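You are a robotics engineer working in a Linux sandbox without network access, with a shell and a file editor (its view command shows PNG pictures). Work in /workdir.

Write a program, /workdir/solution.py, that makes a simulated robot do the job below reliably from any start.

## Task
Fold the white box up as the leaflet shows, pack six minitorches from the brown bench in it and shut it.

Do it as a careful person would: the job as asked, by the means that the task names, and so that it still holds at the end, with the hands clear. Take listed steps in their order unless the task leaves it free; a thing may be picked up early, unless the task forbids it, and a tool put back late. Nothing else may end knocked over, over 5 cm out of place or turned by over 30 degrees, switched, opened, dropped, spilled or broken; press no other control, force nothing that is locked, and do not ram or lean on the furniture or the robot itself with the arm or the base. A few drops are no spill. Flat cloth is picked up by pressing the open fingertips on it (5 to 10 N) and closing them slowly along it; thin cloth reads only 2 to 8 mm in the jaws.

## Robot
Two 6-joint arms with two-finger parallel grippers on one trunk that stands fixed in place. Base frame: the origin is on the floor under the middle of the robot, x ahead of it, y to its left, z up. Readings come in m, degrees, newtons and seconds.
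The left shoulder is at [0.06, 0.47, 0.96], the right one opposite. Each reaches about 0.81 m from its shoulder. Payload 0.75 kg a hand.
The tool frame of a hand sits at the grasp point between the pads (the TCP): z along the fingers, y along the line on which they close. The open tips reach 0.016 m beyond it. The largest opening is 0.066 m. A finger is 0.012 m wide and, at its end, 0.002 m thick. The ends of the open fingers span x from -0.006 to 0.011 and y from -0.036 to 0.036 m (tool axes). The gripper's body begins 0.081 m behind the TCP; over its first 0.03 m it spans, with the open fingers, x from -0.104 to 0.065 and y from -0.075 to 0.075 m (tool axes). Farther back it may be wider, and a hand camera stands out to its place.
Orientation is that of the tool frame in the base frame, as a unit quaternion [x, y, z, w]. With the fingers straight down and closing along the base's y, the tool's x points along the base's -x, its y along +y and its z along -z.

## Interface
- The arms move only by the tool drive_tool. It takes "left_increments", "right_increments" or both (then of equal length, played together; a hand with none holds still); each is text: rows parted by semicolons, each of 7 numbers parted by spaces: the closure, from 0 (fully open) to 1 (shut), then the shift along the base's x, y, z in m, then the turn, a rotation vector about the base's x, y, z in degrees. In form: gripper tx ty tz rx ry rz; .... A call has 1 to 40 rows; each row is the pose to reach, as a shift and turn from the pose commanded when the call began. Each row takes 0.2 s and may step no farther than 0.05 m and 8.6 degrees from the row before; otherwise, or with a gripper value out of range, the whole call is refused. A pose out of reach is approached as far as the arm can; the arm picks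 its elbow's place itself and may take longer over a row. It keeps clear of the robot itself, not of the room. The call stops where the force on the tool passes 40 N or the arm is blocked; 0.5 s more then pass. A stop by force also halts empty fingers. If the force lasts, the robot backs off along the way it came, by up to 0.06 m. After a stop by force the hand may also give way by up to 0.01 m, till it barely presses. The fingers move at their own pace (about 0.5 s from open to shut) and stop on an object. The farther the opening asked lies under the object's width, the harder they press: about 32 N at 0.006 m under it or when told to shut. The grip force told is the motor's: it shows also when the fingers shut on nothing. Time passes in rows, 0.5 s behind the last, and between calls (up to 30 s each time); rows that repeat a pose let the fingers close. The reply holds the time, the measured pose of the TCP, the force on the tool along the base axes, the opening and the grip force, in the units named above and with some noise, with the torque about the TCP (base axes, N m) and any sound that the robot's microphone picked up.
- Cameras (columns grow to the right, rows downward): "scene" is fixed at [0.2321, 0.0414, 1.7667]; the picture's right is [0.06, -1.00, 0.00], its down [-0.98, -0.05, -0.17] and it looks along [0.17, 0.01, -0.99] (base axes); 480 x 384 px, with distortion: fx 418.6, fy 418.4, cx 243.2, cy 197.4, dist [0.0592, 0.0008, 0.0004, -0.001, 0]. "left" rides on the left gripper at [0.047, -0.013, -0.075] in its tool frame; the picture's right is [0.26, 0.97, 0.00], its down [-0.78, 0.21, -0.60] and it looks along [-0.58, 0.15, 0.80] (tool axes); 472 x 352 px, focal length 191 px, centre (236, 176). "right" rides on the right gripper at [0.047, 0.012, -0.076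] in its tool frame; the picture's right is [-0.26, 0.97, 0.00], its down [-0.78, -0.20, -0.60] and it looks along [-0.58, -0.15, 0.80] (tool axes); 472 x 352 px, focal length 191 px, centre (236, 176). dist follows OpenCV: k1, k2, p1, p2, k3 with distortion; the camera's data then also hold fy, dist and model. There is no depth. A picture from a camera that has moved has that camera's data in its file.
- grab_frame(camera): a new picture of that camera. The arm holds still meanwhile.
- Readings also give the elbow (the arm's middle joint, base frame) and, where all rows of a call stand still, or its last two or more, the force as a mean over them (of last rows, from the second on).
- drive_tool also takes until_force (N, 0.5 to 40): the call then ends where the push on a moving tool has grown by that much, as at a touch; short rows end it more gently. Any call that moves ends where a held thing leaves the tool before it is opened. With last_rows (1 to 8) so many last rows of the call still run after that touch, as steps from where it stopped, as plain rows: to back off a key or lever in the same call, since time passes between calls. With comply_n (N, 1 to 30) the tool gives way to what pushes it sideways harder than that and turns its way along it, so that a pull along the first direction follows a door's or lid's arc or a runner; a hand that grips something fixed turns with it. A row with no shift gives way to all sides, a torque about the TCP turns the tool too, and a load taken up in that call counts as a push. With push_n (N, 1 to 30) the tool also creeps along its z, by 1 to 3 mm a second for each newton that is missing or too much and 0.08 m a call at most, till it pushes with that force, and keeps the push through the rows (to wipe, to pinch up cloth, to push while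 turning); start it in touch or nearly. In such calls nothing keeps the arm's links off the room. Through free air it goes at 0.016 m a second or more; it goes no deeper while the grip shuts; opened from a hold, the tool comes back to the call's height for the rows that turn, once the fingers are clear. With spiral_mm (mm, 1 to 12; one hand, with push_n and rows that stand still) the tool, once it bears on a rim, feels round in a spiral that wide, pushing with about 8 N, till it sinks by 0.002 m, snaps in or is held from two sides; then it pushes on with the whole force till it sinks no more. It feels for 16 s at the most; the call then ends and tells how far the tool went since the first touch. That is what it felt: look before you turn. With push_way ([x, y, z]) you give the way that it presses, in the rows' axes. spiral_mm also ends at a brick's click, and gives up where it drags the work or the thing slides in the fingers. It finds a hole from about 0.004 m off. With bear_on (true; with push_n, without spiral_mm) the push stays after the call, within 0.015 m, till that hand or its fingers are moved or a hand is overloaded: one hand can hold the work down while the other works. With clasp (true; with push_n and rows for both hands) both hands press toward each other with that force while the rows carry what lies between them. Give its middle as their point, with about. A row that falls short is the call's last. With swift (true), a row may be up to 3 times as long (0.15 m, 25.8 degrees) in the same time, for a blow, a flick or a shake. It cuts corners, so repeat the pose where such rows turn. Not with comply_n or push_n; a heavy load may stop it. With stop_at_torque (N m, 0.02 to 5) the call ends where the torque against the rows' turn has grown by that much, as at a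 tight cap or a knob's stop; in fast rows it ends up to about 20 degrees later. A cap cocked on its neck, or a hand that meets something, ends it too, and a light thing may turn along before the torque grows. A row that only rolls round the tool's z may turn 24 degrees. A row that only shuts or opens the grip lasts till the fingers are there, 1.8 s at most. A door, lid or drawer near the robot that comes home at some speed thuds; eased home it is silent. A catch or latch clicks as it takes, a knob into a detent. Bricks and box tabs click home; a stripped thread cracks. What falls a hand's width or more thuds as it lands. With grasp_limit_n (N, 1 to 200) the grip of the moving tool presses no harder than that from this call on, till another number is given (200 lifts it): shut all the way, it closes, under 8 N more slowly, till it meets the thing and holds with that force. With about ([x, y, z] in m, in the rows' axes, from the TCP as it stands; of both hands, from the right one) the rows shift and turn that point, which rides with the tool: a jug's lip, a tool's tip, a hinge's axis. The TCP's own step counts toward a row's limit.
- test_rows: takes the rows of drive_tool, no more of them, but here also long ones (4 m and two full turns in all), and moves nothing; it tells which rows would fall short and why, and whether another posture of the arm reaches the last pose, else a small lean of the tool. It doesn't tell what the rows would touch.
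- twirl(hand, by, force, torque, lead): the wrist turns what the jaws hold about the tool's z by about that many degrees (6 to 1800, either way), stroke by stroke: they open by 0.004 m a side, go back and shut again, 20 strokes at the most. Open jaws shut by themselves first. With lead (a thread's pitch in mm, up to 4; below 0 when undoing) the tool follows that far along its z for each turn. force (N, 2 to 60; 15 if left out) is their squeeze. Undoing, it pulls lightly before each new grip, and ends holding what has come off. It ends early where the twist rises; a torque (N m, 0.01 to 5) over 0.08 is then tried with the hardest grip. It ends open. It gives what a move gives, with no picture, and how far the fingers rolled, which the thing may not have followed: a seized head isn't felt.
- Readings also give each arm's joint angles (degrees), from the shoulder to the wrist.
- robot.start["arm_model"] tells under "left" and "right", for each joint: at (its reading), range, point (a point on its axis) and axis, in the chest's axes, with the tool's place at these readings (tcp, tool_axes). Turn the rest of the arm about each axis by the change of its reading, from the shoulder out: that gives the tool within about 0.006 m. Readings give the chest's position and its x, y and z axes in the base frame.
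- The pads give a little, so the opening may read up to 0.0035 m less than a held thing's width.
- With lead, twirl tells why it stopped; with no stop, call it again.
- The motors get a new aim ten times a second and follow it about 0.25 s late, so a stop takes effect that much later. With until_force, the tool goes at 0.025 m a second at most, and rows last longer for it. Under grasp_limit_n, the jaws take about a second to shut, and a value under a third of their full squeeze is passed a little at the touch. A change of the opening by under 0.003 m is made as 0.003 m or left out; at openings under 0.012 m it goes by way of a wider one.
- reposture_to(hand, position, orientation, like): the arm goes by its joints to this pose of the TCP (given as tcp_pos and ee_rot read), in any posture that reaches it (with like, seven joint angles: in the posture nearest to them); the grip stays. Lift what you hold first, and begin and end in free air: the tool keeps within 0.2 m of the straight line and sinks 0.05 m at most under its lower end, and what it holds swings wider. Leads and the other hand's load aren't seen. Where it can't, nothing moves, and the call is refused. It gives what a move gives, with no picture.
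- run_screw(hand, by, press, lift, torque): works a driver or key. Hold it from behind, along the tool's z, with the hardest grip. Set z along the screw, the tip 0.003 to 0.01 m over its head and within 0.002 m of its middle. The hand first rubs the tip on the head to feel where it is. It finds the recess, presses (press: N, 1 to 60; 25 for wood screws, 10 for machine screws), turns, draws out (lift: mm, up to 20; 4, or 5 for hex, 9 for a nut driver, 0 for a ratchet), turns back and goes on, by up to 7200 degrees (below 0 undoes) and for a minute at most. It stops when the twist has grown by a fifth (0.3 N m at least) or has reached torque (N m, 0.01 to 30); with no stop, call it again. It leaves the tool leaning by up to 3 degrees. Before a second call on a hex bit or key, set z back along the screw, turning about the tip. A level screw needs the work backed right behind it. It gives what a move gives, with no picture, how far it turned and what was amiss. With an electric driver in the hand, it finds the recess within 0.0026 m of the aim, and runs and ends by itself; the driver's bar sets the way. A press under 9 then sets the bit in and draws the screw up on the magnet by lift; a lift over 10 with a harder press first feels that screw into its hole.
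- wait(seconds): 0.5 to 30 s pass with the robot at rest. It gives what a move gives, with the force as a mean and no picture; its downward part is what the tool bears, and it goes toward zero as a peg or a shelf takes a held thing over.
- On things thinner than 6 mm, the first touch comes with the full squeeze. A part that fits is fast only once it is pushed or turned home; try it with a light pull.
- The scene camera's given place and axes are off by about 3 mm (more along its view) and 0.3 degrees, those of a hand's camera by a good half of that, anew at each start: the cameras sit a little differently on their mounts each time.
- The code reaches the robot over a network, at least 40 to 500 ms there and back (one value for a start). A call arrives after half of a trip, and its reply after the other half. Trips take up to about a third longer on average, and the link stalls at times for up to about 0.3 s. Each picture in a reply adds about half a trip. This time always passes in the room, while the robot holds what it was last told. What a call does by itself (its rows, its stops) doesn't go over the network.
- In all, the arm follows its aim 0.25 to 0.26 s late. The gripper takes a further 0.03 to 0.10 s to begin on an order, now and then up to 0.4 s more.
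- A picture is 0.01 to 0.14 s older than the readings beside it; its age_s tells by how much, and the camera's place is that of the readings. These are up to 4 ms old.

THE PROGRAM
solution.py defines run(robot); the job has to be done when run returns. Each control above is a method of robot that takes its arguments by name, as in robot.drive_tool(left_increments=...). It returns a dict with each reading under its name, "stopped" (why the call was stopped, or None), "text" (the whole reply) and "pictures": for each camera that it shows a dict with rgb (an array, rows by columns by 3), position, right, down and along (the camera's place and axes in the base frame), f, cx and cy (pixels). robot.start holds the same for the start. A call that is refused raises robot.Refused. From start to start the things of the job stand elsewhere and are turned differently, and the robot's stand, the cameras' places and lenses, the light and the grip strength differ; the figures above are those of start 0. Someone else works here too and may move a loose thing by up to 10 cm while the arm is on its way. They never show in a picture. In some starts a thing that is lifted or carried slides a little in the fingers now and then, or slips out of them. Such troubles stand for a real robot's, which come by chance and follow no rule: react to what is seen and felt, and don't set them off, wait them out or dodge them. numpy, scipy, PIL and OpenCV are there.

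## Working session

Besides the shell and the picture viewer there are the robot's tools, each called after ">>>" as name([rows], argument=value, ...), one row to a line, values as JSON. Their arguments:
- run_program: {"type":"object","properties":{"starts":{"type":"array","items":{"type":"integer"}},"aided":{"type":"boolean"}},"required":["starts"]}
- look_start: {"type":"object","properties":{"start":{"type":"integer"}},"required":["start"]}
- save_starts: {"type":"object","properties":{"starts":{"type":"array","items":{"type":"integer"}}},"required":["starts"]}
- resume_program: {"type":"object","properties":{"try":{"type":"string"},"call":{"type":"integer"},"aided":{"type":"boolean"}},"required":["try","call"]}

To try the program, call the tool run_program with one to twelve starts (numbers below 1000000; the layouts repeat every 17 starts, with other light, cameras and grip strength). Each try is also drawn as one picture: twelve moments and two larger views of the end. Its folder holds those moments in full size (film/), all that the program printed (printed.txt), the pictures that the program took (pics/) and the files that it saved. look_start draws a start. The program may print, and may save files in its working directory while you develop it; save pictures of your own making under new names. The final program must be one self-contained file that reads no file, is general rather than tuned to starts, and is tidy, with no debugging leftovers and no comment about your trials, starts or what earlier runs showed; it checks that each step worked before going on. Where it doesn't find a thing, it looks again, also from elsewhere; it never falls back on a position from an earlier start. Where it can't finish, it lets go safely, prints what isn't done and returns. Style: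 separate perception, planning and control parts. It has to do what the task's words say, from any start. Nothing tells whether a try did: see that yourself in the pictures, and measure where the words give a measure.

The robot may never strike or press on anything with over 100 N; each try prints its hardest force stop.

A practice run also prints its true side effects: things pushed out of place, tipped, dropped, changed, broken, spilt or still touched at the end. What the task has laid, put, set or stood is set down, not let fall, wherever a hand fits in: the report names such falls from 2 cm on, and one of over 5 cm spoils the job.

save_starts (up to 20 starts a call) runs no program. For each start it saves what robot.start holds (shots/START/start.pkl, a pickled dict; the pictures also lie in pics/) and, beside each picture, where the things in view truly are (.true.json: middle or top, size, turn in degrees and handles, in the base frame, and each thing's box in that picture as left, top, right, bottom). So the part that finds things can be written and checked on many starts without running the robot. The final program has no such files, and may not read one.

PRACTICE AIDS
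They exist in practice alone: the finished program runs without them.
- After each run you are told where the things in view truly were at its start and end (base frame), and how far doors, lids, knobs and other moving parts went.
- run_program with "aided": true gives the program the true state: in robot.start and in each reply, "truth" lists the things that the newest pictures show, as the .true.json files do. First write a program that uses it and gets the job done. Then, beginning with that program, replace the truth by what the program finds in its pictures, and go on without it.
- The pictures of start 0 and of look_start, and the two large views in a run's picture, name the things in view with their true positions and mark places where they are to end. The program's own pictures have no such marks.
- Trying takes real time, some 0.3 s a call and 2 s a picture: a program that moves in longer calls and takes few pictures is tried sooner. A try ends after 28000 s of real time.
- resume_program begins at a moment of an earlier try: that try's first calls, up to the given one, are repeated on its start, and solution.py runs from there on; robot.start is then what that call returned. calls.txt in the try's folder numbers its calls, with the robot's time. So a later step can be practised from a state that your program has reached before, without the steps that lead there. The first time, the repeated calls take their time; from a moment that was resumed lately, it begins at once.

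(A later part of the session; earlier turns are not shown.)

```bash
cd /workdir; sed -n 1,460p src/e_job.py
```

```text
# ======================================================================================
# The job
# ======================================================================================

TORCHES = 6
TRIES = 6
SIDES = ("near side", "far side")
FLIPS = (1, -1)

# Where the box is taken so that the arms reach their work: for the ears, and for all that follows.
EAR_PLACE, ROLL_PLACE = lying(0.385, 0.23, 0), lying(0.335, 0.12, 0)
PARK = {side: gaze([0.26, 0.52 * sign, 1.05], 0) for side, sign in zip(HANDS, (1, -1))}

# A lookout is a camera and the station of its hand.
SCENE = ("scene", None)
OVER_BOX = ("left", gaze([0.29, 0.125, 1.05], 0))
BEFORE_BOX = ("right", gaze([0.32, -0.08, 1.03], 90, 6))
BOX_LOOKOUTS = [("left", gaze([0.29, 0.2, 1.03], 0)), SCENE, ("left", gaze([0.38, 0.33, 1.12], -90, 6)), BEFORE_BOX]
TORCH_LOOKOUTS = [SCENE, ("right", gaze([0.4, -0.25, 1.09], 90, 6)), ("right", gaze([0.32, -0.13, 1.1], 0, 6)),
                  ("left", gaze([0.3, 0.16, 1.08], -45, 6))]


def combinations(*choices):
    return list(itertools.product(*choices))


class Skills:
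    """What all parts of the job share: looking for the box, getting about, letting go and trying again."""

    def __init__(self, rig):
        self.rig, self.belief = rig, rig.belief
        self.poor_views = []

    def box(self):
        return self.belief.box()

    def obstacles(self, side):
        """Points on the box and on the other arm."""
        other = other_hand(side)
        arm = self.rig.arms[other]
        bodies = arm_bodies(arm.chain, arm.q, self.rig.tool(other), arm.gap)[:-1]
        return np.concatenate([rim_points(self.belief.frames()), body_points(bodies)])

    def best_flip(self, side, way):
        """Which way round a hand has more room for the stations that way(flip) gives."""
        return max(FLIPS, key=lambda flip: room_along(self.belief.chains[side], way(flip)))

    def fly(self, side, end):
        """Go through free air to a station, unless the hand is there."""
        arm = self.rig.arms[side]
        if np.abs(self.rig.solve(side, end.T) - arm.goal).max() > 0.02 or end.gap not in (None, arm.asked_gap):
            self.rig.go(side, *airway(self.belief, side, arm.goal, arm.gap, end, self.obstacles(side)))

    def view_from(self, camera, lookout):
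        """A picture from a lookout, with what other hands there are out of the way."""
        for side in HANDS:
            if side != camera:
                self.fly(side, PARK[side])
        if lookout:
            self.fly(camera, lookout)
        return self.rig.picture(camera)

    def begin(self):
        """Learn how the hands' cameras sit, clear the view and find the box, however it lies."""
        rig = self.rig
        for side in HANDS:
            self.belief.mounts[side] = find_mount(View(side, rig.robot.start["pictures"][side]))
            with contextlib.suppress(rig.robot.Refused):
                rig.anchor(side, PARK[side].T)
        self.belief.place_box(EAR_PLACE)
        if not any(self.belief.search(self.view_from(*lookout), 180) for lookout in (SCENE, *BOX_LOOKOUTS)):
            raise Trouble("the box is not to be seen")
        self.belief.follow(self.view_from(*BEFORE_BOX))
        self.survey()

    def survey(self):
        """Find the box, from one lookout after another."""
        for lookout in BOX_LOOKOUTS * 2:
            view = self.view_from(*lookout)
            if self.belief.follow(view) or self.belief.search(view, 60):
                return
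        raise Trouble("the box is not to be seen")

    def sight(self, side):
        """Check the box's place with a hand's camera; where that fails even after a survey, the survey counts."""
        rig, q = self.rig, self.rig.arms[side].q
        if any(self.belief.follow(rig.picture(side)) for _ in range(2)):
            return
        if not any(np.abs(q - poor).max() < 0.15 for poor in self.poor_views):
            self.poor_views.append(q)
            raise Trouble("the box is not seen where it was")

    def approach(self, side, way):
        """Fly to the first of the stations that way() gives and look; gives the stations as they then are."""
        for _ in range(3):
            first = way()[0]
            self.fly(side, first)
            self.sight(side)
            stations = way()
            if np.linalg.norm((stations[0].T - first.T)[:3, 3]) < 0.012:
                break
        return stations

    def check_grip(self, side, what, least=1.0, most=7.0):
        if not least < self.rig.arms[side].gap / MM < most:
            raise Trouble("the %s hand does not hold the %s" % (side, what))

    def grasp(self, side, stations, what, least=1.0, most=7.0, limit=200):
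        """Go to a grip and make sure of it; fingers that have stopped short on slanting card are shut anew."""
        rig = self.rig
        rig.go(side, *stations, grasp_limit_n=limit)
        for _ in range(2):
            if rig.squeeze(side) < 10:
                self.tell("slack")  #dev
                rig.go(side, drawn_back(stations[-1], 0, rig.arms[side].gap / MM + 5), stations[-1])
        self.tell("took " + what)  #dev
        self.check_grip(side, what, least, most)

    def feel_front_wall(self):
        """Where the front wall keeps the right hand off its aim, the box is taken to be as much farther on."""
        along = self.box()[:3, 1]
        self.belief.shift_box(along * np.clip(self.rig.error("right") @ along, -4 * MM, 4 * MM))

    def release(self, side, gap=30, away=80):
        """Ease off, open and draw the hand back along its fingers."""
        here = Station(self.rig.aimed(side))
        self.rig.go(side, here, drawn_back(here, 0, gap), drawn_back(here, away))
        self.belief.loosen_box(3 * MM)

    def back_off(self):
        """Let go of everything, whatever the hands were at, and draw them back as far as they can go."""
        for side in HANDS[::-1]:
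            if self.rig.tool(side)[2, 3] < BENCH + 0.25:
                for away in (70, 30, 0):
                    with contextlib.suppress(*self.rig.troubles):
                        self.release(side, min(self.rig.arms[side].gap / MM + 18, 66), away)
                        break
        self.belief.loosen_box(0.01)

    def carry_out(self, what, act, is_done):
        """Do a step and check it; after a mishap, let go, look and try again."""
        self.belief.suspects = ()
        for _ in range(TRIES):
            try:
                act()
                self.survey()
                if is_done():
                    return
                print("Not yet done: %s." % what)
            except self.rig.troubles as trouble:
                print("A mishap (%s): %s." % (what, trouble))
                self.back_off()
                self.survey()
            if self.belief.suspects:
                self.belief.weigh([self.view_from(*lookout) for lookout in (SCENE, BEFORE_BOX, BOX_LOOKOUTS[0])])
        raise Trouble("it did not work in %d tries" % TRIES)

    def take_side(self, names, places, goal):
        """Take a side wall with the left hand so that it can go on to the goal; gives that grip, by the box's pose."""
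        name, along, flip = choose(self.belief, "left", combinations(names, places, FLIPS),
                                   lambda option: [wall_grip(box, *option) for box in (self.box(), goal)],
                                   self.obstacles("left"), lambda option: 0.5 * wall_grip(goal, *option).T[1, 0])

        def grip(box, **how):
            return wall_grip(box, name, along, flip, **how)

        def way():
            box = self.box()
            out = box[:3, :3] @ PANELS[name].outward * np.clip((90 - self.belief.angle(name)) / 2, 0, 12)
            return [shifted(grip(box), out + 70 * UP, 30 + 2.2 * np.linalg.norm(out)), shifted(grip(box), out),
                    grip(box, gap=14), grip(box, gap=0, dwell=3)]

        self.grasp("left", self.approach("left", way), name)
        return grip

    def bring_box(self, goal):
        """Slide the box to where the work on it is within reach, unless it is there."""
        for _ in range(3):
            off = inverse(goal) @ self.box()
            if np.linalg.norm(off[:2, 3]) < 0.014 and abs(heading(off)) < np.radians(5):
                return
            grip = self.take_side([name for name in SIDES if self.belief.angle(name) > 50], (0, 35, -35), goal)
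            self.rig.go("left", raised(grip(self.box()), 2), raised(grip(goal), 2, step=15), grip(goal, dwell=1))
            self.belief.place_box(goal, 8 * MM)
            self.release("left", 36)
            self.survey()


class Folding(Skills):
    """The steps of the leaflet, up to the open box. Card springs back, so each crease is bent well past its angle."""

    # For an ear: where on the flat blank it is pinched (two numbers), how far it is bent, and where it then rests.
    EARS = {"front": (126, 114, 140, 78), "back": (130, 123, 165, 89)}
    # The front wall when its tabs are home, the creases that it then holds square, and the wall when it springs out.
    ROLLED = {"front": 89.7, "ridge": 89.7, "inner": 89.7}
    SQUARED = {name: 89.7 for name in (*SIDES, "near front ear", "far front ear")}
    CURLED = {"front": 50, "ridge": 54, "inner": 39}

    def __init__(self, rig):
        super().__init__(rig)
        self.is_curled, self.rolls = False, 0

    # ---- side walls

    def flat_sides(self):
        return [name for name in SIDES if self.belief.angle(name) < 56]

    def plan_lever(self, names):
        levers = [Lever(*option) for option in combinations(names, (-30, 0, 30, 55), (0, -12, 12, -24, 24), FLIPS)]
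        return choose(self.belief, "left", levers, lambda lever: lever.extremes(self.box()), self.obstacles("left"),
                      lambda lever: abs(lever.tilt) / 30 + 10 * (lever.name == "far side"))

    def pinch_edge(self, lever, rest, lean):
        """Catch the edge of a wall that rests at an angle; gives False where it slides up in the pinch by itself."""
        rig, span, flat = self.rig, lever.span(rest), rest < lever.FLAT
        box = self.box()
        rig.go("left", lever.at_edge(box, rest, 5, 14), lever.at_edge(box, rest, 5, 4, step=5))
        rig.settle("left")
        if flat:
            rig.go("left", lever.at_edge(box, rest, 5, 0, 3, step=3), lever.at_edge(box, rest, -3.5, 0, 3, step=3))
            self.belief.shift_box(-3.5 * MM * (box @ lever.local)[:3, 0])
        box = self.box()
        rig.go("left", lever.at(box, lean, span + 5 * (not flat), 20, step=3),
               lever.at(box, lean, span - 2, 20, gap=span - 11, dwell=3), grasp_limit_n=9)
        self.tell("pinched")  #dev
        return rest <= 22 or (rig.squeeze("left") >= 5 and rig.arms["left"].gap / MM >= span - 9)

    def stroke(self, lever, rest):
        """Pinch a wall's edge, lean with it and leave it; gives False, with the pinch kept, if no lean is needed."""
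        rig, span, lean = self.rig, lever.span(rest), lever.level() if rest < lever.FLAT else 1
        if not self.pinch_edge(lever, rest, lean):
            return False
        box, gap = self.box(), rig.arms["left"].gap / MM
        press = 20 + np.clip(0.8 * (22 - rig.force("left")[2]), -3, 10)
        inset = lever.INSET - np.clip(span - 2 - gap, 0, 5)
        leans = np.r_[lean, lean + 1.5, np.linspace(lean + 4, lever.STROKE, 9)]
        way = [lever.at(box, degrees, gap - 0.3 * k, press, inset=inset, gap=max(span - 14.3 - 3.3 * k, 5))
               for k, degrees in enumerate(leans)]
        way[-1].dwell = 20
        rig.go("left", *way, unbroken=True)
        self.tell("stroke")  #dev
        gap = max(rig.arms["left"].gap / MM + 4, 30)
        rig.go("left", lever.at(box, 24, gap, 8), lever.at(box, 24, gap, height=5), lever.at(box, 20, 66, height=8),
               lever.at(box, 0, 66, height=45))
        self.belief.loosen_box(4 * MM)
        return True

    def crease(self, name):
        """Fold a flat side wall up and past upright, so that it stays up; ends holding it."""
        rig, belief = self.rig, self.belief
        for _ in range(8):
            lever = self.plan_lever([name])
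            self.approach("left", lambda: [raised(lever.at_edge(self.box(), 0, 5, 75), 0, 66)])
            rest = max(belief.angle(name), 0)
            belief.suspect(*[{name: degrees} for degrees in (20, 0, 40, 62)])
            if self.stroke(lever, rest):
                continue
            box = self.box()
            rig.go("left", lever.at(box, 0, lever.span(rest) - 13, 12), lever.at(box, 0, 8, 9, inset=2),
                   lever.at(box, 0, 3, 5, inset=1.5, gap=0, dwell=3), grasp_limit_n=200)
            self.tell("closed")  #dev
            if 1.2 * MM < rig.arms["left"].gap < 7 * MM:
                rig.go("left", lever.at(box, 34, 3, 4, 0.5, 2, gap=0, dwell=20))
                self.tell("overbent")  #dev
                belief.expect({name: 67}, 4)
                return lever
            self.leave_side(lever)
        raise Trouble("the %s does not come up" % name)

    def leave_side(self, lever):
        box = self.box()
        opening = [lever.at(box, 0, gap, 0, height, inset)
                   for gap, height, inset in ((12, 3, 2), (34, 6, 2), (40, 25, 4), (40, 80, 4))]
        self.rig.go("left", lever.holding(box, 0.5), *opening)
        self.belief.loosen_box(3 * MM)

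    def fold_sides(self):
        """The first wall is folded where the box lies; by it the box is taken to where the next one is within reach."""
        def place(flat):
            return pose([0.02 * (flat == ["near side"]), 0, 0]) @ EAR_PLACE

        for _ in self.flat_sides():
            flat = self.flat_sides()
            if len(flat) == 1:
                self.bring_box(place(flat))
            lever = self.crease(self.plan_lever(flat).name)
            start, goal = self.box(), place(self.flat_sides())
            self.rig.go("left", lever.holding(start, 0.5), lever.holding(start, 3), lever.holding(goal, 3, step=15),
                        lever.holding(goal, 0.5, dwell=1))
            self.belief.place_box(goal, 5 * MM)
            self.leave_side(lever)
            self.survey()

    # ---- ears

    def hold_down(self, spot, R):
        """Stations that press shut fingers on the card."""
        drop = -((np.vstack([finger_corners(0, sign) for sign in (1, -1)]) - TIP) @ R.T)[:, 2].min() / MM
        descent = ((100, 66, 0, 30), (25, 0, 0, 15), (10, 0, 0, 8), (0, 0, 0, 5), (0, 0, 12, 5))
        return [station(self.box(), (*spot, TOP + drop + height), R, gap=gap, push=DOWN * press, step=step)
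                for height, gap, press, step in descent]

    def ear_way(self, name, flip):
        """Three lists of stations: to take an ear by its top, to turn it in past square and to leave it."""
        box, (sx, sy) = self.box(), np.sign(PANELS[name].outline[0])
        height, along, most, rest = self.EARS[name.split()[1]]
        now, out = int(max(self.belief.angle(name), 0)), sx * box[:3, 0]

        def at(degrees, **how):
            frame = unfold({PANELS[name].parent: 90, name: degrees}, box)[name]
            return pinching(frame, (sx * height, sy * along), (-sx, 0), flip, **how)

        take = [shifted(at(now), 12 * out + 70 * UP, 56), shifted(at(now), 12 * out), at(now, gap=14),
                at(now, gap=0, dwell=3)]
        bend = [*map(at, range(now + 20, most, 20)), at(most, dwell=12)]
        leave = [*map(at, range(most - 20, rest + 10, -20)), at(rest + 4), shifted(at(rest + 2), 2 * out, 26),
                 shifted(at(rest + 2), 6 * out + 60 * UP)]
        return take, bend, leave

    def fold_ear(self, name):
        """The right hand holds the box down by its inner wall, which still lies flat; the left one bends the ear."""
        rig, belief = self.rig, self.belief
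        self.bring_box(EAR_PLACE)
        flip = self.best_flip("left", lambda flip: sum(self.ear_way(name, flip), []))
        swept = body_points([body for s in self.ear_way(name, flip)[1] for body in hand_bodies(s.T, 0)])
        spot = (65 if name.startswith("near") else -60, -172)
        options = [hand_axes(0, *option) for option in combinations((-12, 0, 12), (28, 35), FLIPS)]
        R = choose(belief, "right", options, lambda R: self.hold_down(spot, R)[-1:], swept)
        self.fly("right", self.hold_down(spot, R)[0])
        belief.observe(rig.picture("right"))
        take = self.approach("left", lambda: self.ear_way(name, flip)[0])
        rig.go("right", *self.hold_down(spot, R))
        self.tell("held")  #dev
        self.grasp("left", take, name, limit=20)
        _, bend, leave = self.ear_way(name, flip)
        belief.suspect(*[{name: degrees} for degrees in (0, 30, 55, 80)])
        rig.go("left", *bend)
        self.tell("bent")  #dev
        self.check_grip("left", name)
        rig.go("left", *leave)
        belief.expect({name: self.EARS[name.split()[1]][-1]}, 4)
        self.release("right", None, 60)

    # ---- front wall

    def is_rolled(self):
        """Whether the front wall stays upright, with both tabs heard to click or else pressed home twice."""
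        return self.belief.angle("front") > 80 and (self.rig.clicks > 1 or self.rolls > 1)

    def hold_for_front(self, place):
        """The left hand takes the far wall of the box at a place; gives that grip, and the right hand's way of work."""
        self.bring_box(place)
        grip = self.take_side(["far side"], [35], ROLL_PLACE)
        rollers = [Roller(*option) for option in combinations((-10, 5, 20), (-8, -16, -24), FLIPS)]
        walls = rim_points(unfold({"near side": 90, "far side": 90, **self.ROLLED}, ROLL_PLACE))
        points = np.vstack([walls, body_points(hand_bodies(grip(ROLL_PLACE).T, 0))])
        return grip, choose(self.belief, "right", rollers, lambda roller: roller.extremes(self.box(), ROLL_PLACE),
                            points, lambda roller: abs(roller.tilt) / 60)

    def raise_front(self):
        """Tip the box to get a finger under the inner wall, take it along to its next place and crease the front."""
        rig, (grip, roller) = self.rig, self.hold_for_front(EAR_PLACE)
        start, goal = self.box(), ROLL_PLACE
        self.fly("right", roller.under(start, 0, 0, 22, (0, -25, 50)))
        rig.move(left=[grip(tipped(start, 22), step=12)], right=[roller.under(start, 0, 0, 22, (0, -25, -5))])
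        self.tell("lifted")  #dev
        self.check_grip("left", "far side")
        self.belief.suspect(*[{"front": front} for front in (40, 20, 0)])
        rig.go("right", roller.under(start, 0, 0, 22, (0, 0, -5), step=8),
               roller.under(start, 7, 6, 22, force=1, step=8))
        stages = ((start, 16, 10, 15), (start, 26, 13, 8), (start, 36, 15, 1), (goal, 36, 15, 1))
        rig.duet([grip(tipped(box, tip), step=12, push=-1.5 * box[:3, 1]) for box, _, _, tip in stages],
                 [roller.under(box, front, curl, tip, force=2, step=12) for box, front, curl, tip in stages])
        rig.go("left", grip(goal, push=[0, -2, 0]), grip(goal, push=[0, -2, -14]))
        self.belief.place_box(goal, 0.01)
        self.tell("raised")  #dev
        self.check_grip("left", "far side")
        rig.go("right", *[roller.over(goal, *at) for at in roller.SWEEP[:3]],
               roller.over(goal, *roller.SWEEP[2], dwell=8))
        self.tell("creased")  #dev
        rig.go("right", roller.over(goal, *roller.SWEEP[0]), roller.under(goal, 28, 10),
               roller.under(goal, 28, 10, shift=(0, -40, 25)))
        self.release("left")
        self.belief.follow(self.view_from(*BEFORE_BOX))

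    def roll_front(self):
        """Swing the front wall up and the inner wall over the ears; one that is curled already is met higher up."""
        if self.is_rolled():
            return
        rig, (grip, roller) = self.rig, self.hold_for_front(ROLL_PLACE)
        box, below = self.box(), min(self.belief.angle("front") - 10, 36)
        rig.go("left", grip(box, push=[0, -2, -14]))
        if self.is_curled:
            way = [roller.over(box, front, 80, 105 - front, 42, 2) for front in (40, 52, 65, 78, 91)]
            way.insert(0, drawn_back(way[0], 40, 42))
        else:
            way = [roller.under(box, below, 8, shift=(0, -40, 15)), roller.under(box, below, 8, step=12),
                   roller.under(box, 38, 15, force=2, step=12), *[roller.over(box, *at) for at in roller.SWEEP]]
        self.fly("right", way[0])
        self.is_curled = True
        self.belief.suspect(self.CURLED, {**self.CURLED, "inner": 8}, self.ROLLED)
        rig.go("right", *way[1:])
        self.tell("swept")  #dev
        self.lower_inner_wall(roller)
        self.pinch_inner_wall(roller)
        self.seat_tabs(roller)

    def lower_inner_wall(self, roller):
        """A bobbing finger lets the ears spring home under the ridge; then the fingers go down astride the wall."""
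        rig, box = self.rig, self.box()
        bob = [roller.over(box, 91, curl, 12, 50, force, dwell=1) for curl, force in ((100, 4), (85, 2))]
        for _ in range(4):
            rig.go("right", *bob * 8)
            self.tell("dithered")  #dev
            rig.go("right", roller.fork(box, 36, 46, -94, 8, 3), roller.fork(box, 24, 43, -93, 6, 4, dwell=3))
            self.tell("astride")  #dev
            if rig.error("right")[2] < 9 * MM:
                rig.go("right", roller.fork(box, 14, 42, -92, 4, 3), roller.fork(box, 6, 42, -91, 4, 2, dwell=2))
                return
        raise Trouble("the inner wall is jammed on an ear")

    def pinch_inner_wall(self, roller):
        """A rocking pinch eases the tabs across the floor."""
        rig, box = self.rig, self.box()
        closing = [roller.fork(box, 6, gap, -88.5, 3, dwell=1) for gap in (32, 22, 14)]
        rig.go("right", *closing, roller.pinch(box, 6, 3, dwell=3), grasp_limit_n=200)
        self.tell("pinched")  #dev
        for _ in range(5):
            if rig.arms["right"].gap < 12.5 * MM:
                break
            rig.go("right", roller.pinch(box, 6, 14, dwell=2), roller.pinch(box, 6, 2, dwell=2))
            self.tell("rocked")  #dev
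        self.check_grip("right", "rolled wall", 6, 15)

    def seat_tabs(self, roller):
        """With the box set free, the pinch closes fully; sliding down, it drags the tabs into their slots."""
        rig, box = self.rig, self.box()
        self.release("left")
        rig.go("right", roller.pinch(box, 6, 0, 12, dwell=1), roller.pinch(box, 6, dwell=2))
        self.tell("home")  #dev
        with contextlib.suppress(Trouble):  # a stop by force only means that the wall is down
            rig.go("right", roller.pinch(box, 6, dwell=2), roller.pinch(box, 6, 0, 24, dwell=4), grasp_limit_n=12)
        self.tell("slid")  #dev
        rig.go("right", roller.pinch(box, 6, dwell=1), grasp_limit_n=200)
        self.feel_front_wall()
        self.release("right", 30, 70)
        self.tell("let go")  #dev
        self.press_ridge()
        self.tell("pressed")  #dev
        self.rolls += 1
        self.belief.expect(self.SQUARED, 5)
        self.belief.suspect(self.ROLLED, self.CURLED)

    def press_ridge(self):
        rig, box = self.rig, self.box()
        stroke = ((80, 0, SWING, 0), (62, 0, 8, 0), (53, 22, 4, 10), (53, 0, 4, 0), (80, 0, 30, 0))

        def way(option):
```

```bash
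cd /workdir; sed -n 460,885p src/e_job.py
```

```text
        def way(option):
            R = hand_axes(0, *option)
            return [station(box, (0, -81, height), R, gap=0, push=DOWN * press, step=step, dwell=dwell)
                    for height, press, step, dwell in stroke]

        stations = way(choose(self.belief, "right", combinations((8, 16, 24, 32), (0,), FLIPS), way,
                              self.obstacles("right"), lambda option: option[0] / 30))
        rig.go("right", *stations[:2])
        rig.settle("right")
        rig.go("right", *stations[2:])

    # ---- lid, wings and flap

    def take_front(self):
        """Take the rolled wall with the right hand; gives that grip, by the box's pose."""
        self.belief.expect({**self.ROLLED, **self.SQUARED}, 0.01)
        self.bring_box(ROLL_PLACE)
        option = choose(self.belief, "right", combinations((-10, -40), (-10, -20, -30), FLIPS),
                        lambda option: [front_grip(self.box(), *option)], self.obstacles("right"),
                        lambda option: -option[1] / 60 - option[0] / 100)

        def grip(box, **how):
            return front_grip(box, *option, **how)

        def way():
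            box = self.box()
            return [drawn_back(grip(box), 75, 34), drawn_back(grip(box), 0, 34, 12), grip(box, gap=0, dwell=3)]

        self.grasp("right", self.approach("right", way), "front wall", 6, 12)
        return grip

    def raise_lid(self):
        """Tip the box to get a finger under the flap, and swing the back wall up by it."""
        rig, front = self.rig, self.take_front()
        box = self.box()

        def way(option):
            at = functools.partial(under_flap, box, *option)
            return [at(0, along=348, height=130), at(0, along=348, height=12), at(0, height=12, step=10),
                    *map(at, (12, 25, 40, 55, 70, 85)), at(91, 10), at(91, 18, dwell=12),
                    at(85, 10), at(70, 8), at(52, 8)]

        stations = way(choose(self.belief, "left", combinations((0, -12, 12), FLIPS), way, self.obstacles("left"),
                              lambda option: abs(option[0]) / 30))
        self.fly("left", stations[0])
        self.belief.suspect({"back": 38, "lid": 7}, {"back": 0, "lid": 0}, {"back": 20, "lid": 4})
        rig.go("right", front(tipped(box, 14, "front"), push=2 * DOWN, step=10))
        self.tell("tipped")  #dev
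        self.check_grip("right", "front wall", 6, 12)
        rig.go("left", *stations[1:3])
        rig.move(left=stations[3:4], right=[front(box, push=2 * DOWN, step=10), front(box, push=8 * DOWN)])
        rig.go("left", *stations[4:-3])
        self.tell("up")  #dev
        rig.go("left", *stations[-3:], drawn_back(stations[-1], 70))
        self.release("right")

    def bend(self, name, grip, options, cost, most):
        """Turn the box so that a wing or the flap is within reach, take that by its edge and overbend it.

        An option is (the box's turn, the hand's tilt, its flip); grip(box, angles, tilt, flip) is the hand's hold.
        """
        rig, belief, front = self.rig, self.belief, self.take_front()

        def place(option):
            return ROLL_PLACE @ pose(R=turn(UP, option[0]))

        def points(option):
            return rim_points(unfold(belief.angles(), place(option)), but=("flap",))

        def way(option, box):
            def at(degrees, **how):
                return grip(box, {**belief.angles(), name: degrees}, *option[1:], **how)

            now = belief.angle(name)
            return [drawn_back(at(now), 55, 60), drawn_back(at(now), 20),
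                    at(now, step=15), at(now, gap=14), at(now, gap=0, dwell=3),
                    *map(at, range(int(now) + 20, most, 20)), at(most, dwell=15),
                    *[at(share * most) for share in (0.85, 0.7, 0.55)]]

        option = choose(belief, "left", options, lambda option: way(option, place(option)), points, cost)
        goal, lag = place(option), rig.error("right")
        rig.go("right", front(self.box()), front(goal, step=15), front(goal, push=8 * DOWN))
        belief.place_box(pose(rig.error("right") - lag) @ goal, 4 * MM)
        belief.observe(rig.picture("left"))
        stations = way(option, self.box())
        self.fly("left", stations[0])
        rig.go("left", stations[1])
        rig.settle("left")
        self.grasp("left", stations[2:5], name)
        belief.suspect(*[{name: share * most} for share in (0.55, 0.36, 0.18, 0)])
        rig.go("left", *stations[5:-3])
        self.tell("bent")  #dev
        self.check_grip("left", name)
        rig.go("left", *stations[-3:])
        self.release("left", 24, 60)
        belief.expect({name: 0.55 * most}, 3)
        for other, sigma in (("back", 3), ("lid", 3), ("flap", 7)):
            belief.expect({other: belief.angle(other)}, sigma)
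        rig.go("right", front(goal), front(ROLL_PLACE, step=15))
        belief.place_box(ROLL_PLACE, 4 * MM)
        self.release("right")

    def fold_wing(self, name):
        turns = (3, 7) if name == "far wing" else (-11, -14, -17, -20)
        self.bend(name, functools.partial(wing_grip, name), combinations(turns, (24, 29), FLIPS),
                  lambda option: abs(option[0]) / 10 + abs(option[1] - 29) / 10, 163)

    def fold_flap(self):
        self.bend("flap", flap_grip, combinations((0,), (0, 10, 20), FLIPS), lambda option: option[1] / 40, 125)


class Packing(Skills):
    """Moves the torches: out of the way of the folding, and into the box."""

    def __init__(self, rig):
        super().__init__(rig)
        self.laid = []  # where torches have been laid, in the box's frame

    def is_inside(self, torch):
        return (np.abs(carry(inverse(self.box()), torch[:3, 3])[:2]) < [0.1, 0.083]).all()

    def is_as_laid(self, torch):
        return any(is_near(torch, self.box() @ spot, 0.011, 14) for spot in self.laid)

    def torches_in(self, view):
        """The torches on this bench that a picture shows, each with whether it shows whole."""
        found = find_torches(view, self.belief.camera(view))
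        return [(T, whole) for T, whole in found if np.linalg.norm(T[:2, 3] - [0.4, 0]) < 0.5]

    def loose_torches(self, count):
        """The torches outside the box, from one lookout after another till so many show whole."""
        best = []
        for lookout in TORCH_LOOKOUTS:
            found = [(T, whole) for T, whole in self.torches_in(self.view_from(*lookout)) if not self.is_inside(T)]
            best = max(best, found, key=lambda found: sum(1 + whole for _, whole in found))
            if sum(whole for _, whole in best) >= count:
                break
        return [T for T, _ in best]

    def packed_torches(self):
        view = self.view_from(*OVER_BOX)
        if not self.belief.follow(view):
            self.survey()
        return [pose([0, 0, CARD]) @ T for T, _ in self.torches_in(view) if self.is_inside(T)]

    def pick(self, side, torch, hold, lean):
        """Look at a torch from near by and grip it; gives where it lay, or None with the hand empty and clear."""
        rig = self.rig
        hover = torch_grip(torch, *hold, lean, HOVER, gap=66)
        self.fly(side, hover)
        near = [(T, whole) for T, whole in self.torches_in(rig.picture(side)) if is_near(T, torch, 0.025, 20)]
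        if not near:
            print("! not seen")  #dev
            return None
        best, _ = max(near, key=lambda found: found[1])
        seen = lying(*best[:2, 3], heading(best), torch[2, 3])
        torch = min((seen, seen @ HALF_TURN), key=lambda T: angle_between(T, torch))
        at = functools.partial(torch_grip, torch, *hold, lean)
        rig.go(side, at(24, gap=44))
        rig.settle(side, within=1.5 * MM)
        rig.go(side, at(step=10), at(gap=0, dwell=1), grasp_limit_n=200)
        self.tell("gripped %s %s %s" % (hold, lean, _))  #dev
        if 0.014 < rig.arms[side].gap < 0.034:
            return torch
        rig.go(side, at(gap=44), hover)
        return None

    def lay(self, side, target, hold, lean):
        """Set the held torch down, open a little and rise."""
        rig, gap = self.rig, self.rig.arms[side].gap / MM + 9
        at = functools.partial(torch_grip, target, *hold, lean)
        rig.settle(side, within=1.5 * MM)
        rig.go(side, at(8, step=15), at(-1, step=4, dwell=1), at(-1, gap=gap, dwell=2))
        self.tell("laid")  #dev
        rig.go(side, at(HOVER + 15, step=15))

    def transfer(self, side, torch, plan):
        """Take up a torch and lay it on its target; after a mishap on the way, it is put back."""
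        rig, (hold, lean, target, last_lean), box = self.rig, plan, self.box()
        torch = self.pick(side, torch, hold, lean)
        if torch is None:
            return
        self.laid = [T for T in self.laid if not is_near(box @ T, torch, 0.02, 90)]
        over_wall = self.is_inside(target) != self.is_inside(torch)
        height = 64 if over_wall else 27
        try:
            rig.go(side, torch_grip(torch, *hold, lean, height, step=15),
                   torch_grip(target, *hold, last_lean, height, step=25), unbroken=True)
            self.tell("carried")  #dev
            if rig.arms[side].gap < 0.012:
                print("A torch has slipped out of the %s hand." % side)
                rig.go(side, drawn_back(Station(rig.tool(side)), 60))
                return
            if over_wall:
                self.sight(side)
                target = self.box() @ inverse(box) @ target
            rig.go(side, torch_grip(target, *hold, last_lean, height))
        except rig.troubles:
            if rig.arms[side].gap > 0.012:
                rig.go(side, torch_grip(torch, *hold, lean, height, step=25))
                self.lay(side, torch, hold, lean)
            raise
        self.lay(side, target, hold, last_lean)
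        if self.is_inside(target):
            self.laid.append(inverse(self.box()) @ target)

    def move(self, torch, targets, points):
        """Try to lay a torch on the best of some targets; gives False if neither hand has a way to."""
        for side in HANDS if any(map(self.is_inside, targets)) else HANDS[::-1]:
            plan = plan_transfer(self.belief, side, torch, targets, points)
            if plan:
                self.fly(other_hand(side), PARK[other_hand(side)])
                self.transfer(side, torch, plan)
                return True
        return False

    def points_without(self, torch, torches):
        """Points on the box and on the other torches."""
        return np.vstack([rim_points(self.belief.frames()), torch_points([T for T in torches if T is not torch])])

    @staticmethod
    def in_the_way(torches):
        """The torches that lie where the box is folded."""
        corners = [carry(T, TORCH.corners).T for T in torches]
        return [T for T, (x, y, _) in zip(torches, corners) if ((x < 0.5) & (y > ROLL_PLACE[1, 3] - 0.126)).any()]

    def has_room(self):
        return not self.in_the_way(self.loose_torches(TORCHES))

    def make_room(self):
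        """Lay the torches that are in the way on the nearest free spots."""
        for _ in range(TORCHES + TRIES):
            torches = self.loose_torches(TORCHES)
            if not self.in_the_way(torches):
                return
            torch = self.in_the_way(torches)[0]
            points = self.points_without(torch, torches)
            spots = free_spots(np.arange(0.31, 0.58, 0.02), np.arange(-0.06, -0.21, -0.02), points)
            spots.sort(key=lambda T: apart(T, torch))
            if not self.move(torch, spots[:24:2], points):
                raise Trouble("a torch lies in the way and cannot be put aside")
        raise Trouble("a torch still lies in the way")

    def next_place(self, others):
        """The hindmost free place in the box, else the one farthest from the other torches there."""
        places = [self.box() @ place for place in PLACES]
        free = [place for place in places if is_free(place, torch_points(others), [0.038, 0.017])]
        return free[0] if free else max(places, key=lambda place: min(apart(T, place) for T in others))

    def pack_one(self, torch, packed, loose):
        """Take a torch into the box or, if no one hand reaches both, to between the hands; False if there is no way."""
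        place = self.next_place([T for T in packed if T is not torch])
        points = self.points_without(torch, packed + loose)
        if self.move(torch, [place], points):
            return True
        spots = free_spots((0.37, 0.33, 0.41, 0.3), (-0.02, -0.05, 0.0, -0.08), points)
        relays = (T for T in spots
                  if not is_near(T, torch, 0.02, 20) and plan_transfer(self.belief, "left", T, [place], points))
        return self.move(torch, list(itertools.islice(relays, 8)), points)

    def is_packed(self):
        return len(self.packed_torches()) >= TORCHES

    def pack(self):
        """Fill the places from the back; a torch that lies askew in the box, or has fallen into it, is laid again."""
        laid_again = 0
        for _ in range(4 * TORCHES):
            self.bring_box(ROLL_PLACE)
            packed = self.packed_torches()
            askew = [T for T in packed if not self.is_as_laid(T) and laid_again < TORCHES]
            loose = self.loose_torches(TORCHES - len(packed)) if len(packed) < TORCHES else []
            print("torches", [tuple(np.round([*carry(inverse(self.box()), T[:3, 3])[:2] * 1000, (np.degrees(heading(inverse(self.box()) @ T)) + 90) % 180 - 90]).astype(int).tolist()) for T in packed + loose])  #dev
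            for torch in askew + sorted(loose, key=lambda T: apart(T, self.box() @ PLACES[0])):
                if self.pack_one(torch, packed, loose):
                    laid_again += self.is_inside(torch)
                    break
            else:
                if len(packed) >= TORCHES:
                    return
                raise Trouble("%d torches are packed, and no other is seen within reach" % len(packed))
        raise Trouble("the torches do not all stay in the box")


class Shutting(Skills):
    """The last step of the leaflet."""

    SHUT = {"back": 88, "lid": 92}
    # How the lid may stand if it is not shut: sprung open, more or less, or caught just short of home.
    OPEN = [{"back": 50, "lid": 45}, {"back": 52, "lid": 58}, {"back": 45, "lid": 25}, {"back": 31, "lid": 2}]
    AJAR = {"back": 86, "lid": 82}

    def slope(self):
        """By how many degrees the lid stands above level."""
        return 180 - self.belief.angle("back") - self.belief.angle("lid")

    def is_shut(self):
        return abs(self.belief.angle("back") - 90) < 8 and self.slope() < 4.5

    def hook_way(self, flip):
        """Stations that hook the right hand over the rolled wall."""
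        at = functools.partial(horn, self.box(), flip)
        return [at(-60, 30, 40), at(-15, 8, 40), at(8, 6, 40, step=8), at(8, 0, 20, push=4 * DOWN, step=4, dwell=2)]

    def push_way(self, flip):
        """Stations by which the left hand stands the back wall up and brings the lid half down."""
        box, back, lid = self.box(), self.belief.angle("back"), self.belief.angle("lid")
        behind = functools.partial(behind_lid, box, flip)
        if lid < 20:
            under = on_lid(box, flip, back, lid, 145, 24)
            stages = ((68, 11, 120), (88, 15, 110), (90, 30, 80), (90, 45, 54))
            way = [shifted(under, [0, 55, 10]), under, *[on_lid(box, flip, *stage, step=12) for stage in stages],
                   behind(16, 44, 42, 66)]
        else:
            way = [behind(60, 34, 42, 0), behind(5, 36, 42, 0, step=8), behind(5, 40, 42, 64)]
        return [shifted(way[0], [0, 15, 40], 0), *way, behind(4, 40, 40, 64, step=4, push=2 * DOWN, dwell=2)]

    def lay_lid_over(self):
        """The right hand keeps the box in place while the left one takes the lid over; gives the right one's flip."""
        rig = self.rig
        left, right = self.best_flip("left", self.push_way), self.best_flip("right", self.hook_way)
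        self.fly("left", self.push_way(left)[0])
        rig.go("right", *self.approach("right", lambda: self.hook_way(right)))
        self.tell("horn")  #dev
        self.feel_front_wall()
        hooked, stations = functools.partial(horn, self.box(), right), self.push_way(left)
        self.belief.suspect(*self.OPEN, self.AJAR, self.SHUT)
        rig.go("left", *stations[:-1])
        self.tell("up")  #dev
        rig.go("right", hooked(8, 0, 30), hooked(-45, 5, 30, step=12), hooked(-70, 50, 64))
        rig.go("left", stations[-1])
        self.tell("behind")  #dev
        return right

    def tuck_flap(self, flip):
        """The right hand takes the lid's edge between two fingertips and bends the flap in behind the inner wall."""
        rig, box = self.rig, self.box()
        along, on_top = box[:3, 1], functools.partial(near_edge, box, flip)
        first = on_top(45, 30, 64, step=15)
        rig.go("right", shifted(first, [0, -45, 35]), first,
               *[on_top(lid, lean, 64, step=8) for lid, lean in ((55, 26), (65, 22), (73, 19))])
        self.tell("low")  #dev
        rig.go("right", round_edge(box, flip, 73, 69, 22, step=5),
               round_edge(box, flip, 74, 90, 22, step=4, push=1.5 * along))
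        for beyond in (6, 12, 18):
            there = box @ pose([0, beyond * MM, 0])
            rig.go("right", round_edge(there, flip, 74, 112, 21, step=4, push=3 * along, dwell=2))
            self.tell("pushed")  #dev
            rig.go("right", round_edge(there, flip, 80, 112, 17, step=4, push=3 * along + DOWN, dwell=2))
            self.tell("in")  #dev
            if rig.error("right")[2] < 5.5 * MM:
                break
        else:
            raise Trouble("the flap does not go in")
        rig.go("right", on_top(80, 20, 28, step=4, push=DOWN), on_top(81, 12, 52, step=4, push=DOWN, dwell=1))

    def press_lid(self, flip):
        """Press the lid down and leave it; the height at which the fingertip comes to rest tells whether it is home."""
        rig, on_top = self.rig, functools.partial(near_edge, self.box(), flip, 90)
        rig.go("right", on_top(12, 52, 14, step=3), on_top(12, 52, 14, push=5 * DOWN, dwell=4))
        self.tell("pressed")  #dev
        if rig.error("right")[2] < 2 * MM:
            self.belief.suspect(self.SHUT, *self.OPEN)
        else:
            self.belief.suspect(self.AJAR, *self.OPEN[::-1])
        if rig.tool("left")[2, 3] < BENCH + 0.15:
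            here = Station(rig.aimed("left"))
            rig.go("left", shifted(here, [0, 26, 30]), shifted(here, [0, 106, 90]))
        rig.go("right", on_top(12, 52, 14), on_top(12, 52, 14, 40, step=3), shifted(on_top(30, 66), [0, -70, 60]))
        self.belief.loosen_box(4 * MM)

    def shut(self):
        """Take the lid over, tuck its flap in and press it home; one that is all but shut is only pressed."""
        if self.slope() > 15:
            if self.belief.angle("lid") < 20:
                self.bring_box(ROLL_PLACE)
            flip = self.lay_lid_over()
            self.tuck_flap(flip)
        else:
            flip = self.best_flip("right", lambda flip: [near_edge(self.box(), flip, 90, 12, 52)])
            self.fly("right", near_edge(self.box(), flip, 75, 12, 52, 14, 20))
        self.press_lid(flip)
        for lookout in (OVER_BOX, BEFORE_BOX):
            self.belief.follow(self.view_from(*lookout))


def steps_of(rig):
    """The steps of the job in their order: what it is, how it is done, and how it shows to be done."""
    folding, packing, shutting = Folding(rig), Packing(rig), Shutting(rig)

    def folded(name, least):
        return lambda: rig.belief.angle(name) > least

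    def fold_in(names, act, least):
        return [("fold in the " + name, functools.partial(act, name), folded(name, least)) for name in names]

    make_room = ("make room for the box", packing.make_room, packing.has_room)
    return [make_room,
            ("fold up the side walls", folding.fold_sides, lambda: not folding.flat_sides()),
            *fold_in(("far back ear", "far front ear", "near back ear", "near front ear"), folding.fold_ear, 60),
            make_room,
            ("fold up the front wall", folding.raise_front, folded("front", 27)),
            ("roll the inner wall in", folding.roll_front, folding.is_rolled),
            ("raise the back wall and the lid", folding.raise_lid, folded("back", 27)),
            *fold_in(("far wing", "near wing"), folding.fold_wing, 78),
            ("fold in the flap", folding.fold_flap, folded("flap", 55)),
            ("pack six torches", packing.pack, packing.is_packed),
            ("shut the box", shutting.shut, shutting.is_shut)]


def run(robot):
    rig = Rig(robot)
    skills, steps = Skills(rig), steps_of(rig)
    try:
        skills.begin()
        while steps:
            skills.carry_out(*steps[0])
            del steps[0]
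        print("The box is folded, packed and shut.")
    except rig.troubles as trouble:
        print("Giving up: %s. Not done: %s." % (trouble, "; ".join(what for what, _, _ in steps)))
        skills.back_off()
    for side in HANDS:
        try:
            skills.fly(side, PARK[side])
        except rig.troubles as trouble:
            print("The %s hand is not parked: %s." % (side, trouble))
```

```bash
cd /workdir; cat src/d_ctl.py
```

```text
# ======================================================================================
# Control
# ======================================================================================

STIFFNESS = np.array([75.0, 230.0, 225.0, 60.0, 58.0, 20.0])  # of the joints, in N m per radian
LEAST_GAP_CHANGE = 3.2 * MM  # that the gripper follows
ROW_SHIFT, ROW_TURN = 0.049, 8.4  # the most that one row may step


def servo_lag(chain, q):
    """By how much each joint's command must lead it: against its weight, and against its friction."""
    lever = chain.levers(q)
    sag = [0, 0.04 + lever[1] @ [0.22, -1.69, -1.18], -0.42, -2.2 * lever[3, 2], 0.05 - 1.8 * lever[4, 2], 0.05]
    rub = [0.22, 0.16 + 0.48 * abs(lever[1].sum()), 0.2 + 0.38 * abs(lever[2].sum()), 0.12, 0.1, 0.28]
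    return np.radians(sag), np.radians(rub)


class Arm:
    """What has been asked of one arm: the joint readings wanted, and the command that should bring them."""

    def __init__(self, side, start):
        self.side = side
        self.chain = Chain(side, start)
        self.q = read_joints(self.chain, start, side)
        self.gap = start[side + "_finger_gap"]
        self.asked_gap = OPEN_GAP
        self.restart()

    def restart(self, command=None):
        """Begin anew from a known command, or from one that is guessed to hold the arm where it is."""
        self.adrift = command is None
        self.command = self.chain.tool(self.q + 0.75 * servo_lag(self.chain, self.q)[0]) if self.adrift else command
        self.goal = self.q.copy()
        self.push, self.point = NO_PUSH, TIP
        self.strain, self.slide, self.trim = np.zeros((3, 6))

    def holding(self):
        """The row that keeps the arm as it is meant to be."""
        return self.goal, self.asked_gap, self.push, self.point

    def lead(self, q, push, point):
        """The pose to command next, so that the joints come to read q while a point of the tool pushes."""
        strain = self.chain.jacobian(q).T @ np.r_[push, cross(self.chain.tool(q)[:3, :3] @ point, push)] / STIFFNESS
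        self.slide = np.clip(self.slide + (q - self.goal + strain - self.strain) / np.radians(0.04), -1, 1)
        self.trim *= np.exp(-np.abs(q - self.goal).sum() / 0.3)
        self.goal, self.push, self.point, self.strain = q, push, point, strain
        sag, rub = servo_lag(self.chain, q)
        return self.chain.tool(q + strain + sag + rub * self.slide + self.trim)

    def correct(self):
        """Lean the command against the error that is left."""
        error = self.goal - self.q
        off = np.abs(error) > np.radians([0.06, 0.06, 0.08, 0.15, 0.15, 0.4])
        back = off & (np.sign(error) != np.sign(self.slide))
        self.trim += np.where(back, 0.6, 0.9) * error * off
        self.slide = np.where(back, 0.7 * np.sign(error), self.slide)

    def spell(self, rows, final):
        """The text of drive_tool for rows of (joint readings, gap, push, its point)."""
        origin, lines = self.command, []
        for q, gap, push, point in rows:
            if abs(gap - self.asked_gap) > LEAST_GAP_CHANGE or gap == final:
                self.asked_gap = gap
            last, wanted = self.command, self.lead(q, push, point)
            excess = max(np.linalg.norm((wanted - last)[:3, 3]) / ROW_SHIFT, angle_between(last, wanted) / ROW_TURN)
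            self.command = blend(last, wanted, 1 / excess) if excess > 1 else wanted
            row = [1 - np.clip(self.asked_gap / OPEN_GAP, 0, 1), *(self.command[:3, 3] - origin[:3, 3]),
                   *np.degrees(rotvec(self.command[:3, :3] @ origin[:3, :3].T))]
            lines.append(" ".join("%.6f" % v for v in row))
        return ";".join(lines)


class Rig:
    """The robot with its belief: moves in true poses and takes pictures."""

    def __init__(self, robot):
        self.robot = robot
        self.reply = robot.start
        self.clicks = 0
        self.arms = {side: Arm(side, robot.start) for side in HANDS}
        self.belief = Belief({side: arm.chain for side, arm in self.arms.items()})
        self.troubles = (Trouble, robot.Refused)

    def _take(self, reply):
        self.reply = reply
        self.clicks += reply["text"].count("click")
        for side, arm in self.arms.items():
            arm.q = read_joints(arm.chain, reply, side)
            arm.gap = reply[side + "_finger_gap"]

    def squeeze(self, side):
        return self.reply[side + "_grasp_force"]

    def force(self, side):
        return np.array(self.reply[side + "_wrist_force"])

    def tool(self, side):
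        """Where the tool truly is."""
        return self.belief.tool(side, self.arms[side].q)

    def aimed(self, side):
        """Where the tool is meant to be."""
        return self.belief.tool(side, self.arms[side].goal)

    def error(self, side):
        """By how much the fingertips are off their aim, as when something stops them."""
        return carry(self.tool(side), TIP) - carry(self.aimed(side), TIP)

    def picture(self, camera):
        return View(camera, self.robot.grab_frame(camera=camera)["pictures"][camera],
                    {side: arm.q for side, arm in self.arms.items()},
                    {side: arm.gap for side, arm in self.arms.items()})

    def anchor(self, side, T):
        """Go by the joints to a read pose, which makes the arm's command known."""
        self._take(self.robot.reposture_to(hand=side, position=T[:3, 3].tolist(),
                                           orientation=Rotation.from_matrix(T[:3, :3]).as_quat().tolist()))
        self.arms[side].restart(T)

    def solve(self, side, T):
        """The joint readings for a true pose."""
        q = self.belief.joints(side, T)
        if joint_room(q) < 0:
            raise Trouble("the %s hand cannot reach %s" % (side, np.round(T[:3, 3], 3)))
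        return q

    def _swing(self, side, q, end):
        """Joint readings along a straight line in joint space, easing into its end."""
        path = [self.arms[side].chain.tool(q + (end - q) * share) for share in np.linspace(0, 1, 13)]
        pace = max(max(np.linalg.norm((B - A)[:3, 3]) / 0.036, angle_between(A, B) / 6.8)
                   for A, B in zip(path, path[1:]))
        count = int(np.ceil(12 * pace + 1e-3))
        return [q + (end - q) * share for share in np.r_[np.arange(1, count) / count, 1 - 0.3 / count, 1]]

    @staticmethod
    def _rows_needed(last, station):
        A, B = last.T @ pose(station.point), station.T @ pose(station.point)
        opening = 0 if None in (last.gap, station.gap) else abs(station.gap - last.gap)
        return int(np.ceil(max(np.linalg.norm(B[:3, 3] - A[:3, 3]) / station.step, angle_between(A, B) / 6.5,
                               np.linalg.norm(station.push - last.push) / 7, opening / 0.013, 1e-3)))

    def _line(self, side, last, station, count):
        """Joint readings that lead the station's point of the tool to it in a straight line."""
        A, B = last.T @ pose(station.point), station.T @ pose(station.point)
        return [self.solve(side, blend(A, B, k / count) @ pose(-station.point)) for k in range(1, count + 1)]

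    def _present(self, side):
        return Station(self.aimed(side), self.arms[side].asked_gap, self.arms[side].push)

    def track(self, side, stations, counts=None):
        """The rows that lead through the stations, if need be so many to each."""
        last, q, rows = self._present(side), self.arms[side].goal, []
        for n, station in enumerate(stations):
            gap = last.gap if station.gap is None else station.gap
            if station.step == SWING:
                path = self._swing(side, q, self.solve(side, station.T))
            else:
                path = self._line(side, last, station, counts[n] if counts else self._rows_needed(last, station))
            for k, q in enumerate(path + path[-1:] * station.dwell, 1):
                left = max(1 - k / len(path), 0)
                push = station.push + (last.push - station.push) * left
                rows.append((q, gap + (last.gap - gap) * left, push, station.point))
            last = Station(station.T, gap, station.push)
        return rows

    def _drive(self, parts, options):
        commands = {side: self.arms[side].command for side in parts}
        texts = {side + "_increments": self.arms[side].spell(*part) for side, part in parts.items()}
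        try:
            self._take(self.robot.drive_tool(**texts, **options))
        except self.robot.Refused:
            for side, command in commands.items():
                self.arms[side].restart(command)
            raise

    def play(self, tracks, unbroken=False, **options):
        """Run rows for one hand or both; a call that ends as a held thing leaves is taken up again, unless unbroken."""
        count = max(len(rows) for rows in tracks.values())
        tracks = {side: rows + rows[-1:] * (count - len(rows)) for side, rows in tracks.items()}
        first = 0
        while first < count:
            last = min(first + 40, count)
            self._drive({side: (rows[first:last], rows[-1][1]) for side, rows in tracks.items()}, options)
            stop = self.reply["stopped"] or ""
            if stop or "out of reach" in self.reply["text"]:
                for side, arm in self.arms.items():
                    tracks.setdefault(side, [arm.holding()] * count)
                    arm.restart()
                if "left the tool" not in stop:
                    raise Trouble("a move was cut short (%s)" % (stop or "out of reach"))
                if unbroken:
                    return
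                row = re.search(r"row (\d+)", stop)
                last = first + int(row.group(1)) - 1 if row else last
            first = last

    def move(self, left=None, right=None, **options):
        """Each hand passes its stations at its own pace."""
        for side, way in zip(HANDS, (left, right)):
            if way and way[0].step == SWING and self.arms[side].adrift:
                self.anchor(side, self.arms[side].command)
        self.play({side: self.track(side, way) for side, way in zip(HANDS, (left, right)) if way}, **options)

    def duet(self, left, right, **options):
        """Both hands pass their stations pair by pair."""
        ways = dict(zip(HANDS, (left, right)))
        needs = [list(map(self._rows_needed, [self._present(side), *way], way)) for side, way in ways.items()]
        self.play({side: self.track(side, way, list(np.max(needs, 0))) for side, way in ways.items()}, **options)

    def go(self, side, *stations, **options):
        self.move(**{side: stations}, **options)

    def settle(self, side, within=1.0 * MM):
        """In free air, bring the fingertips to where they are aimed."""
        arm = self.arms[side]
        for _ in range(2):
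            if np.linalg.norm(self.error(side)) > within:
                arm.correct()
                self.play({side: [(arm.goal, arm.asked_gap, NO_PUSH, TIP)]})
```

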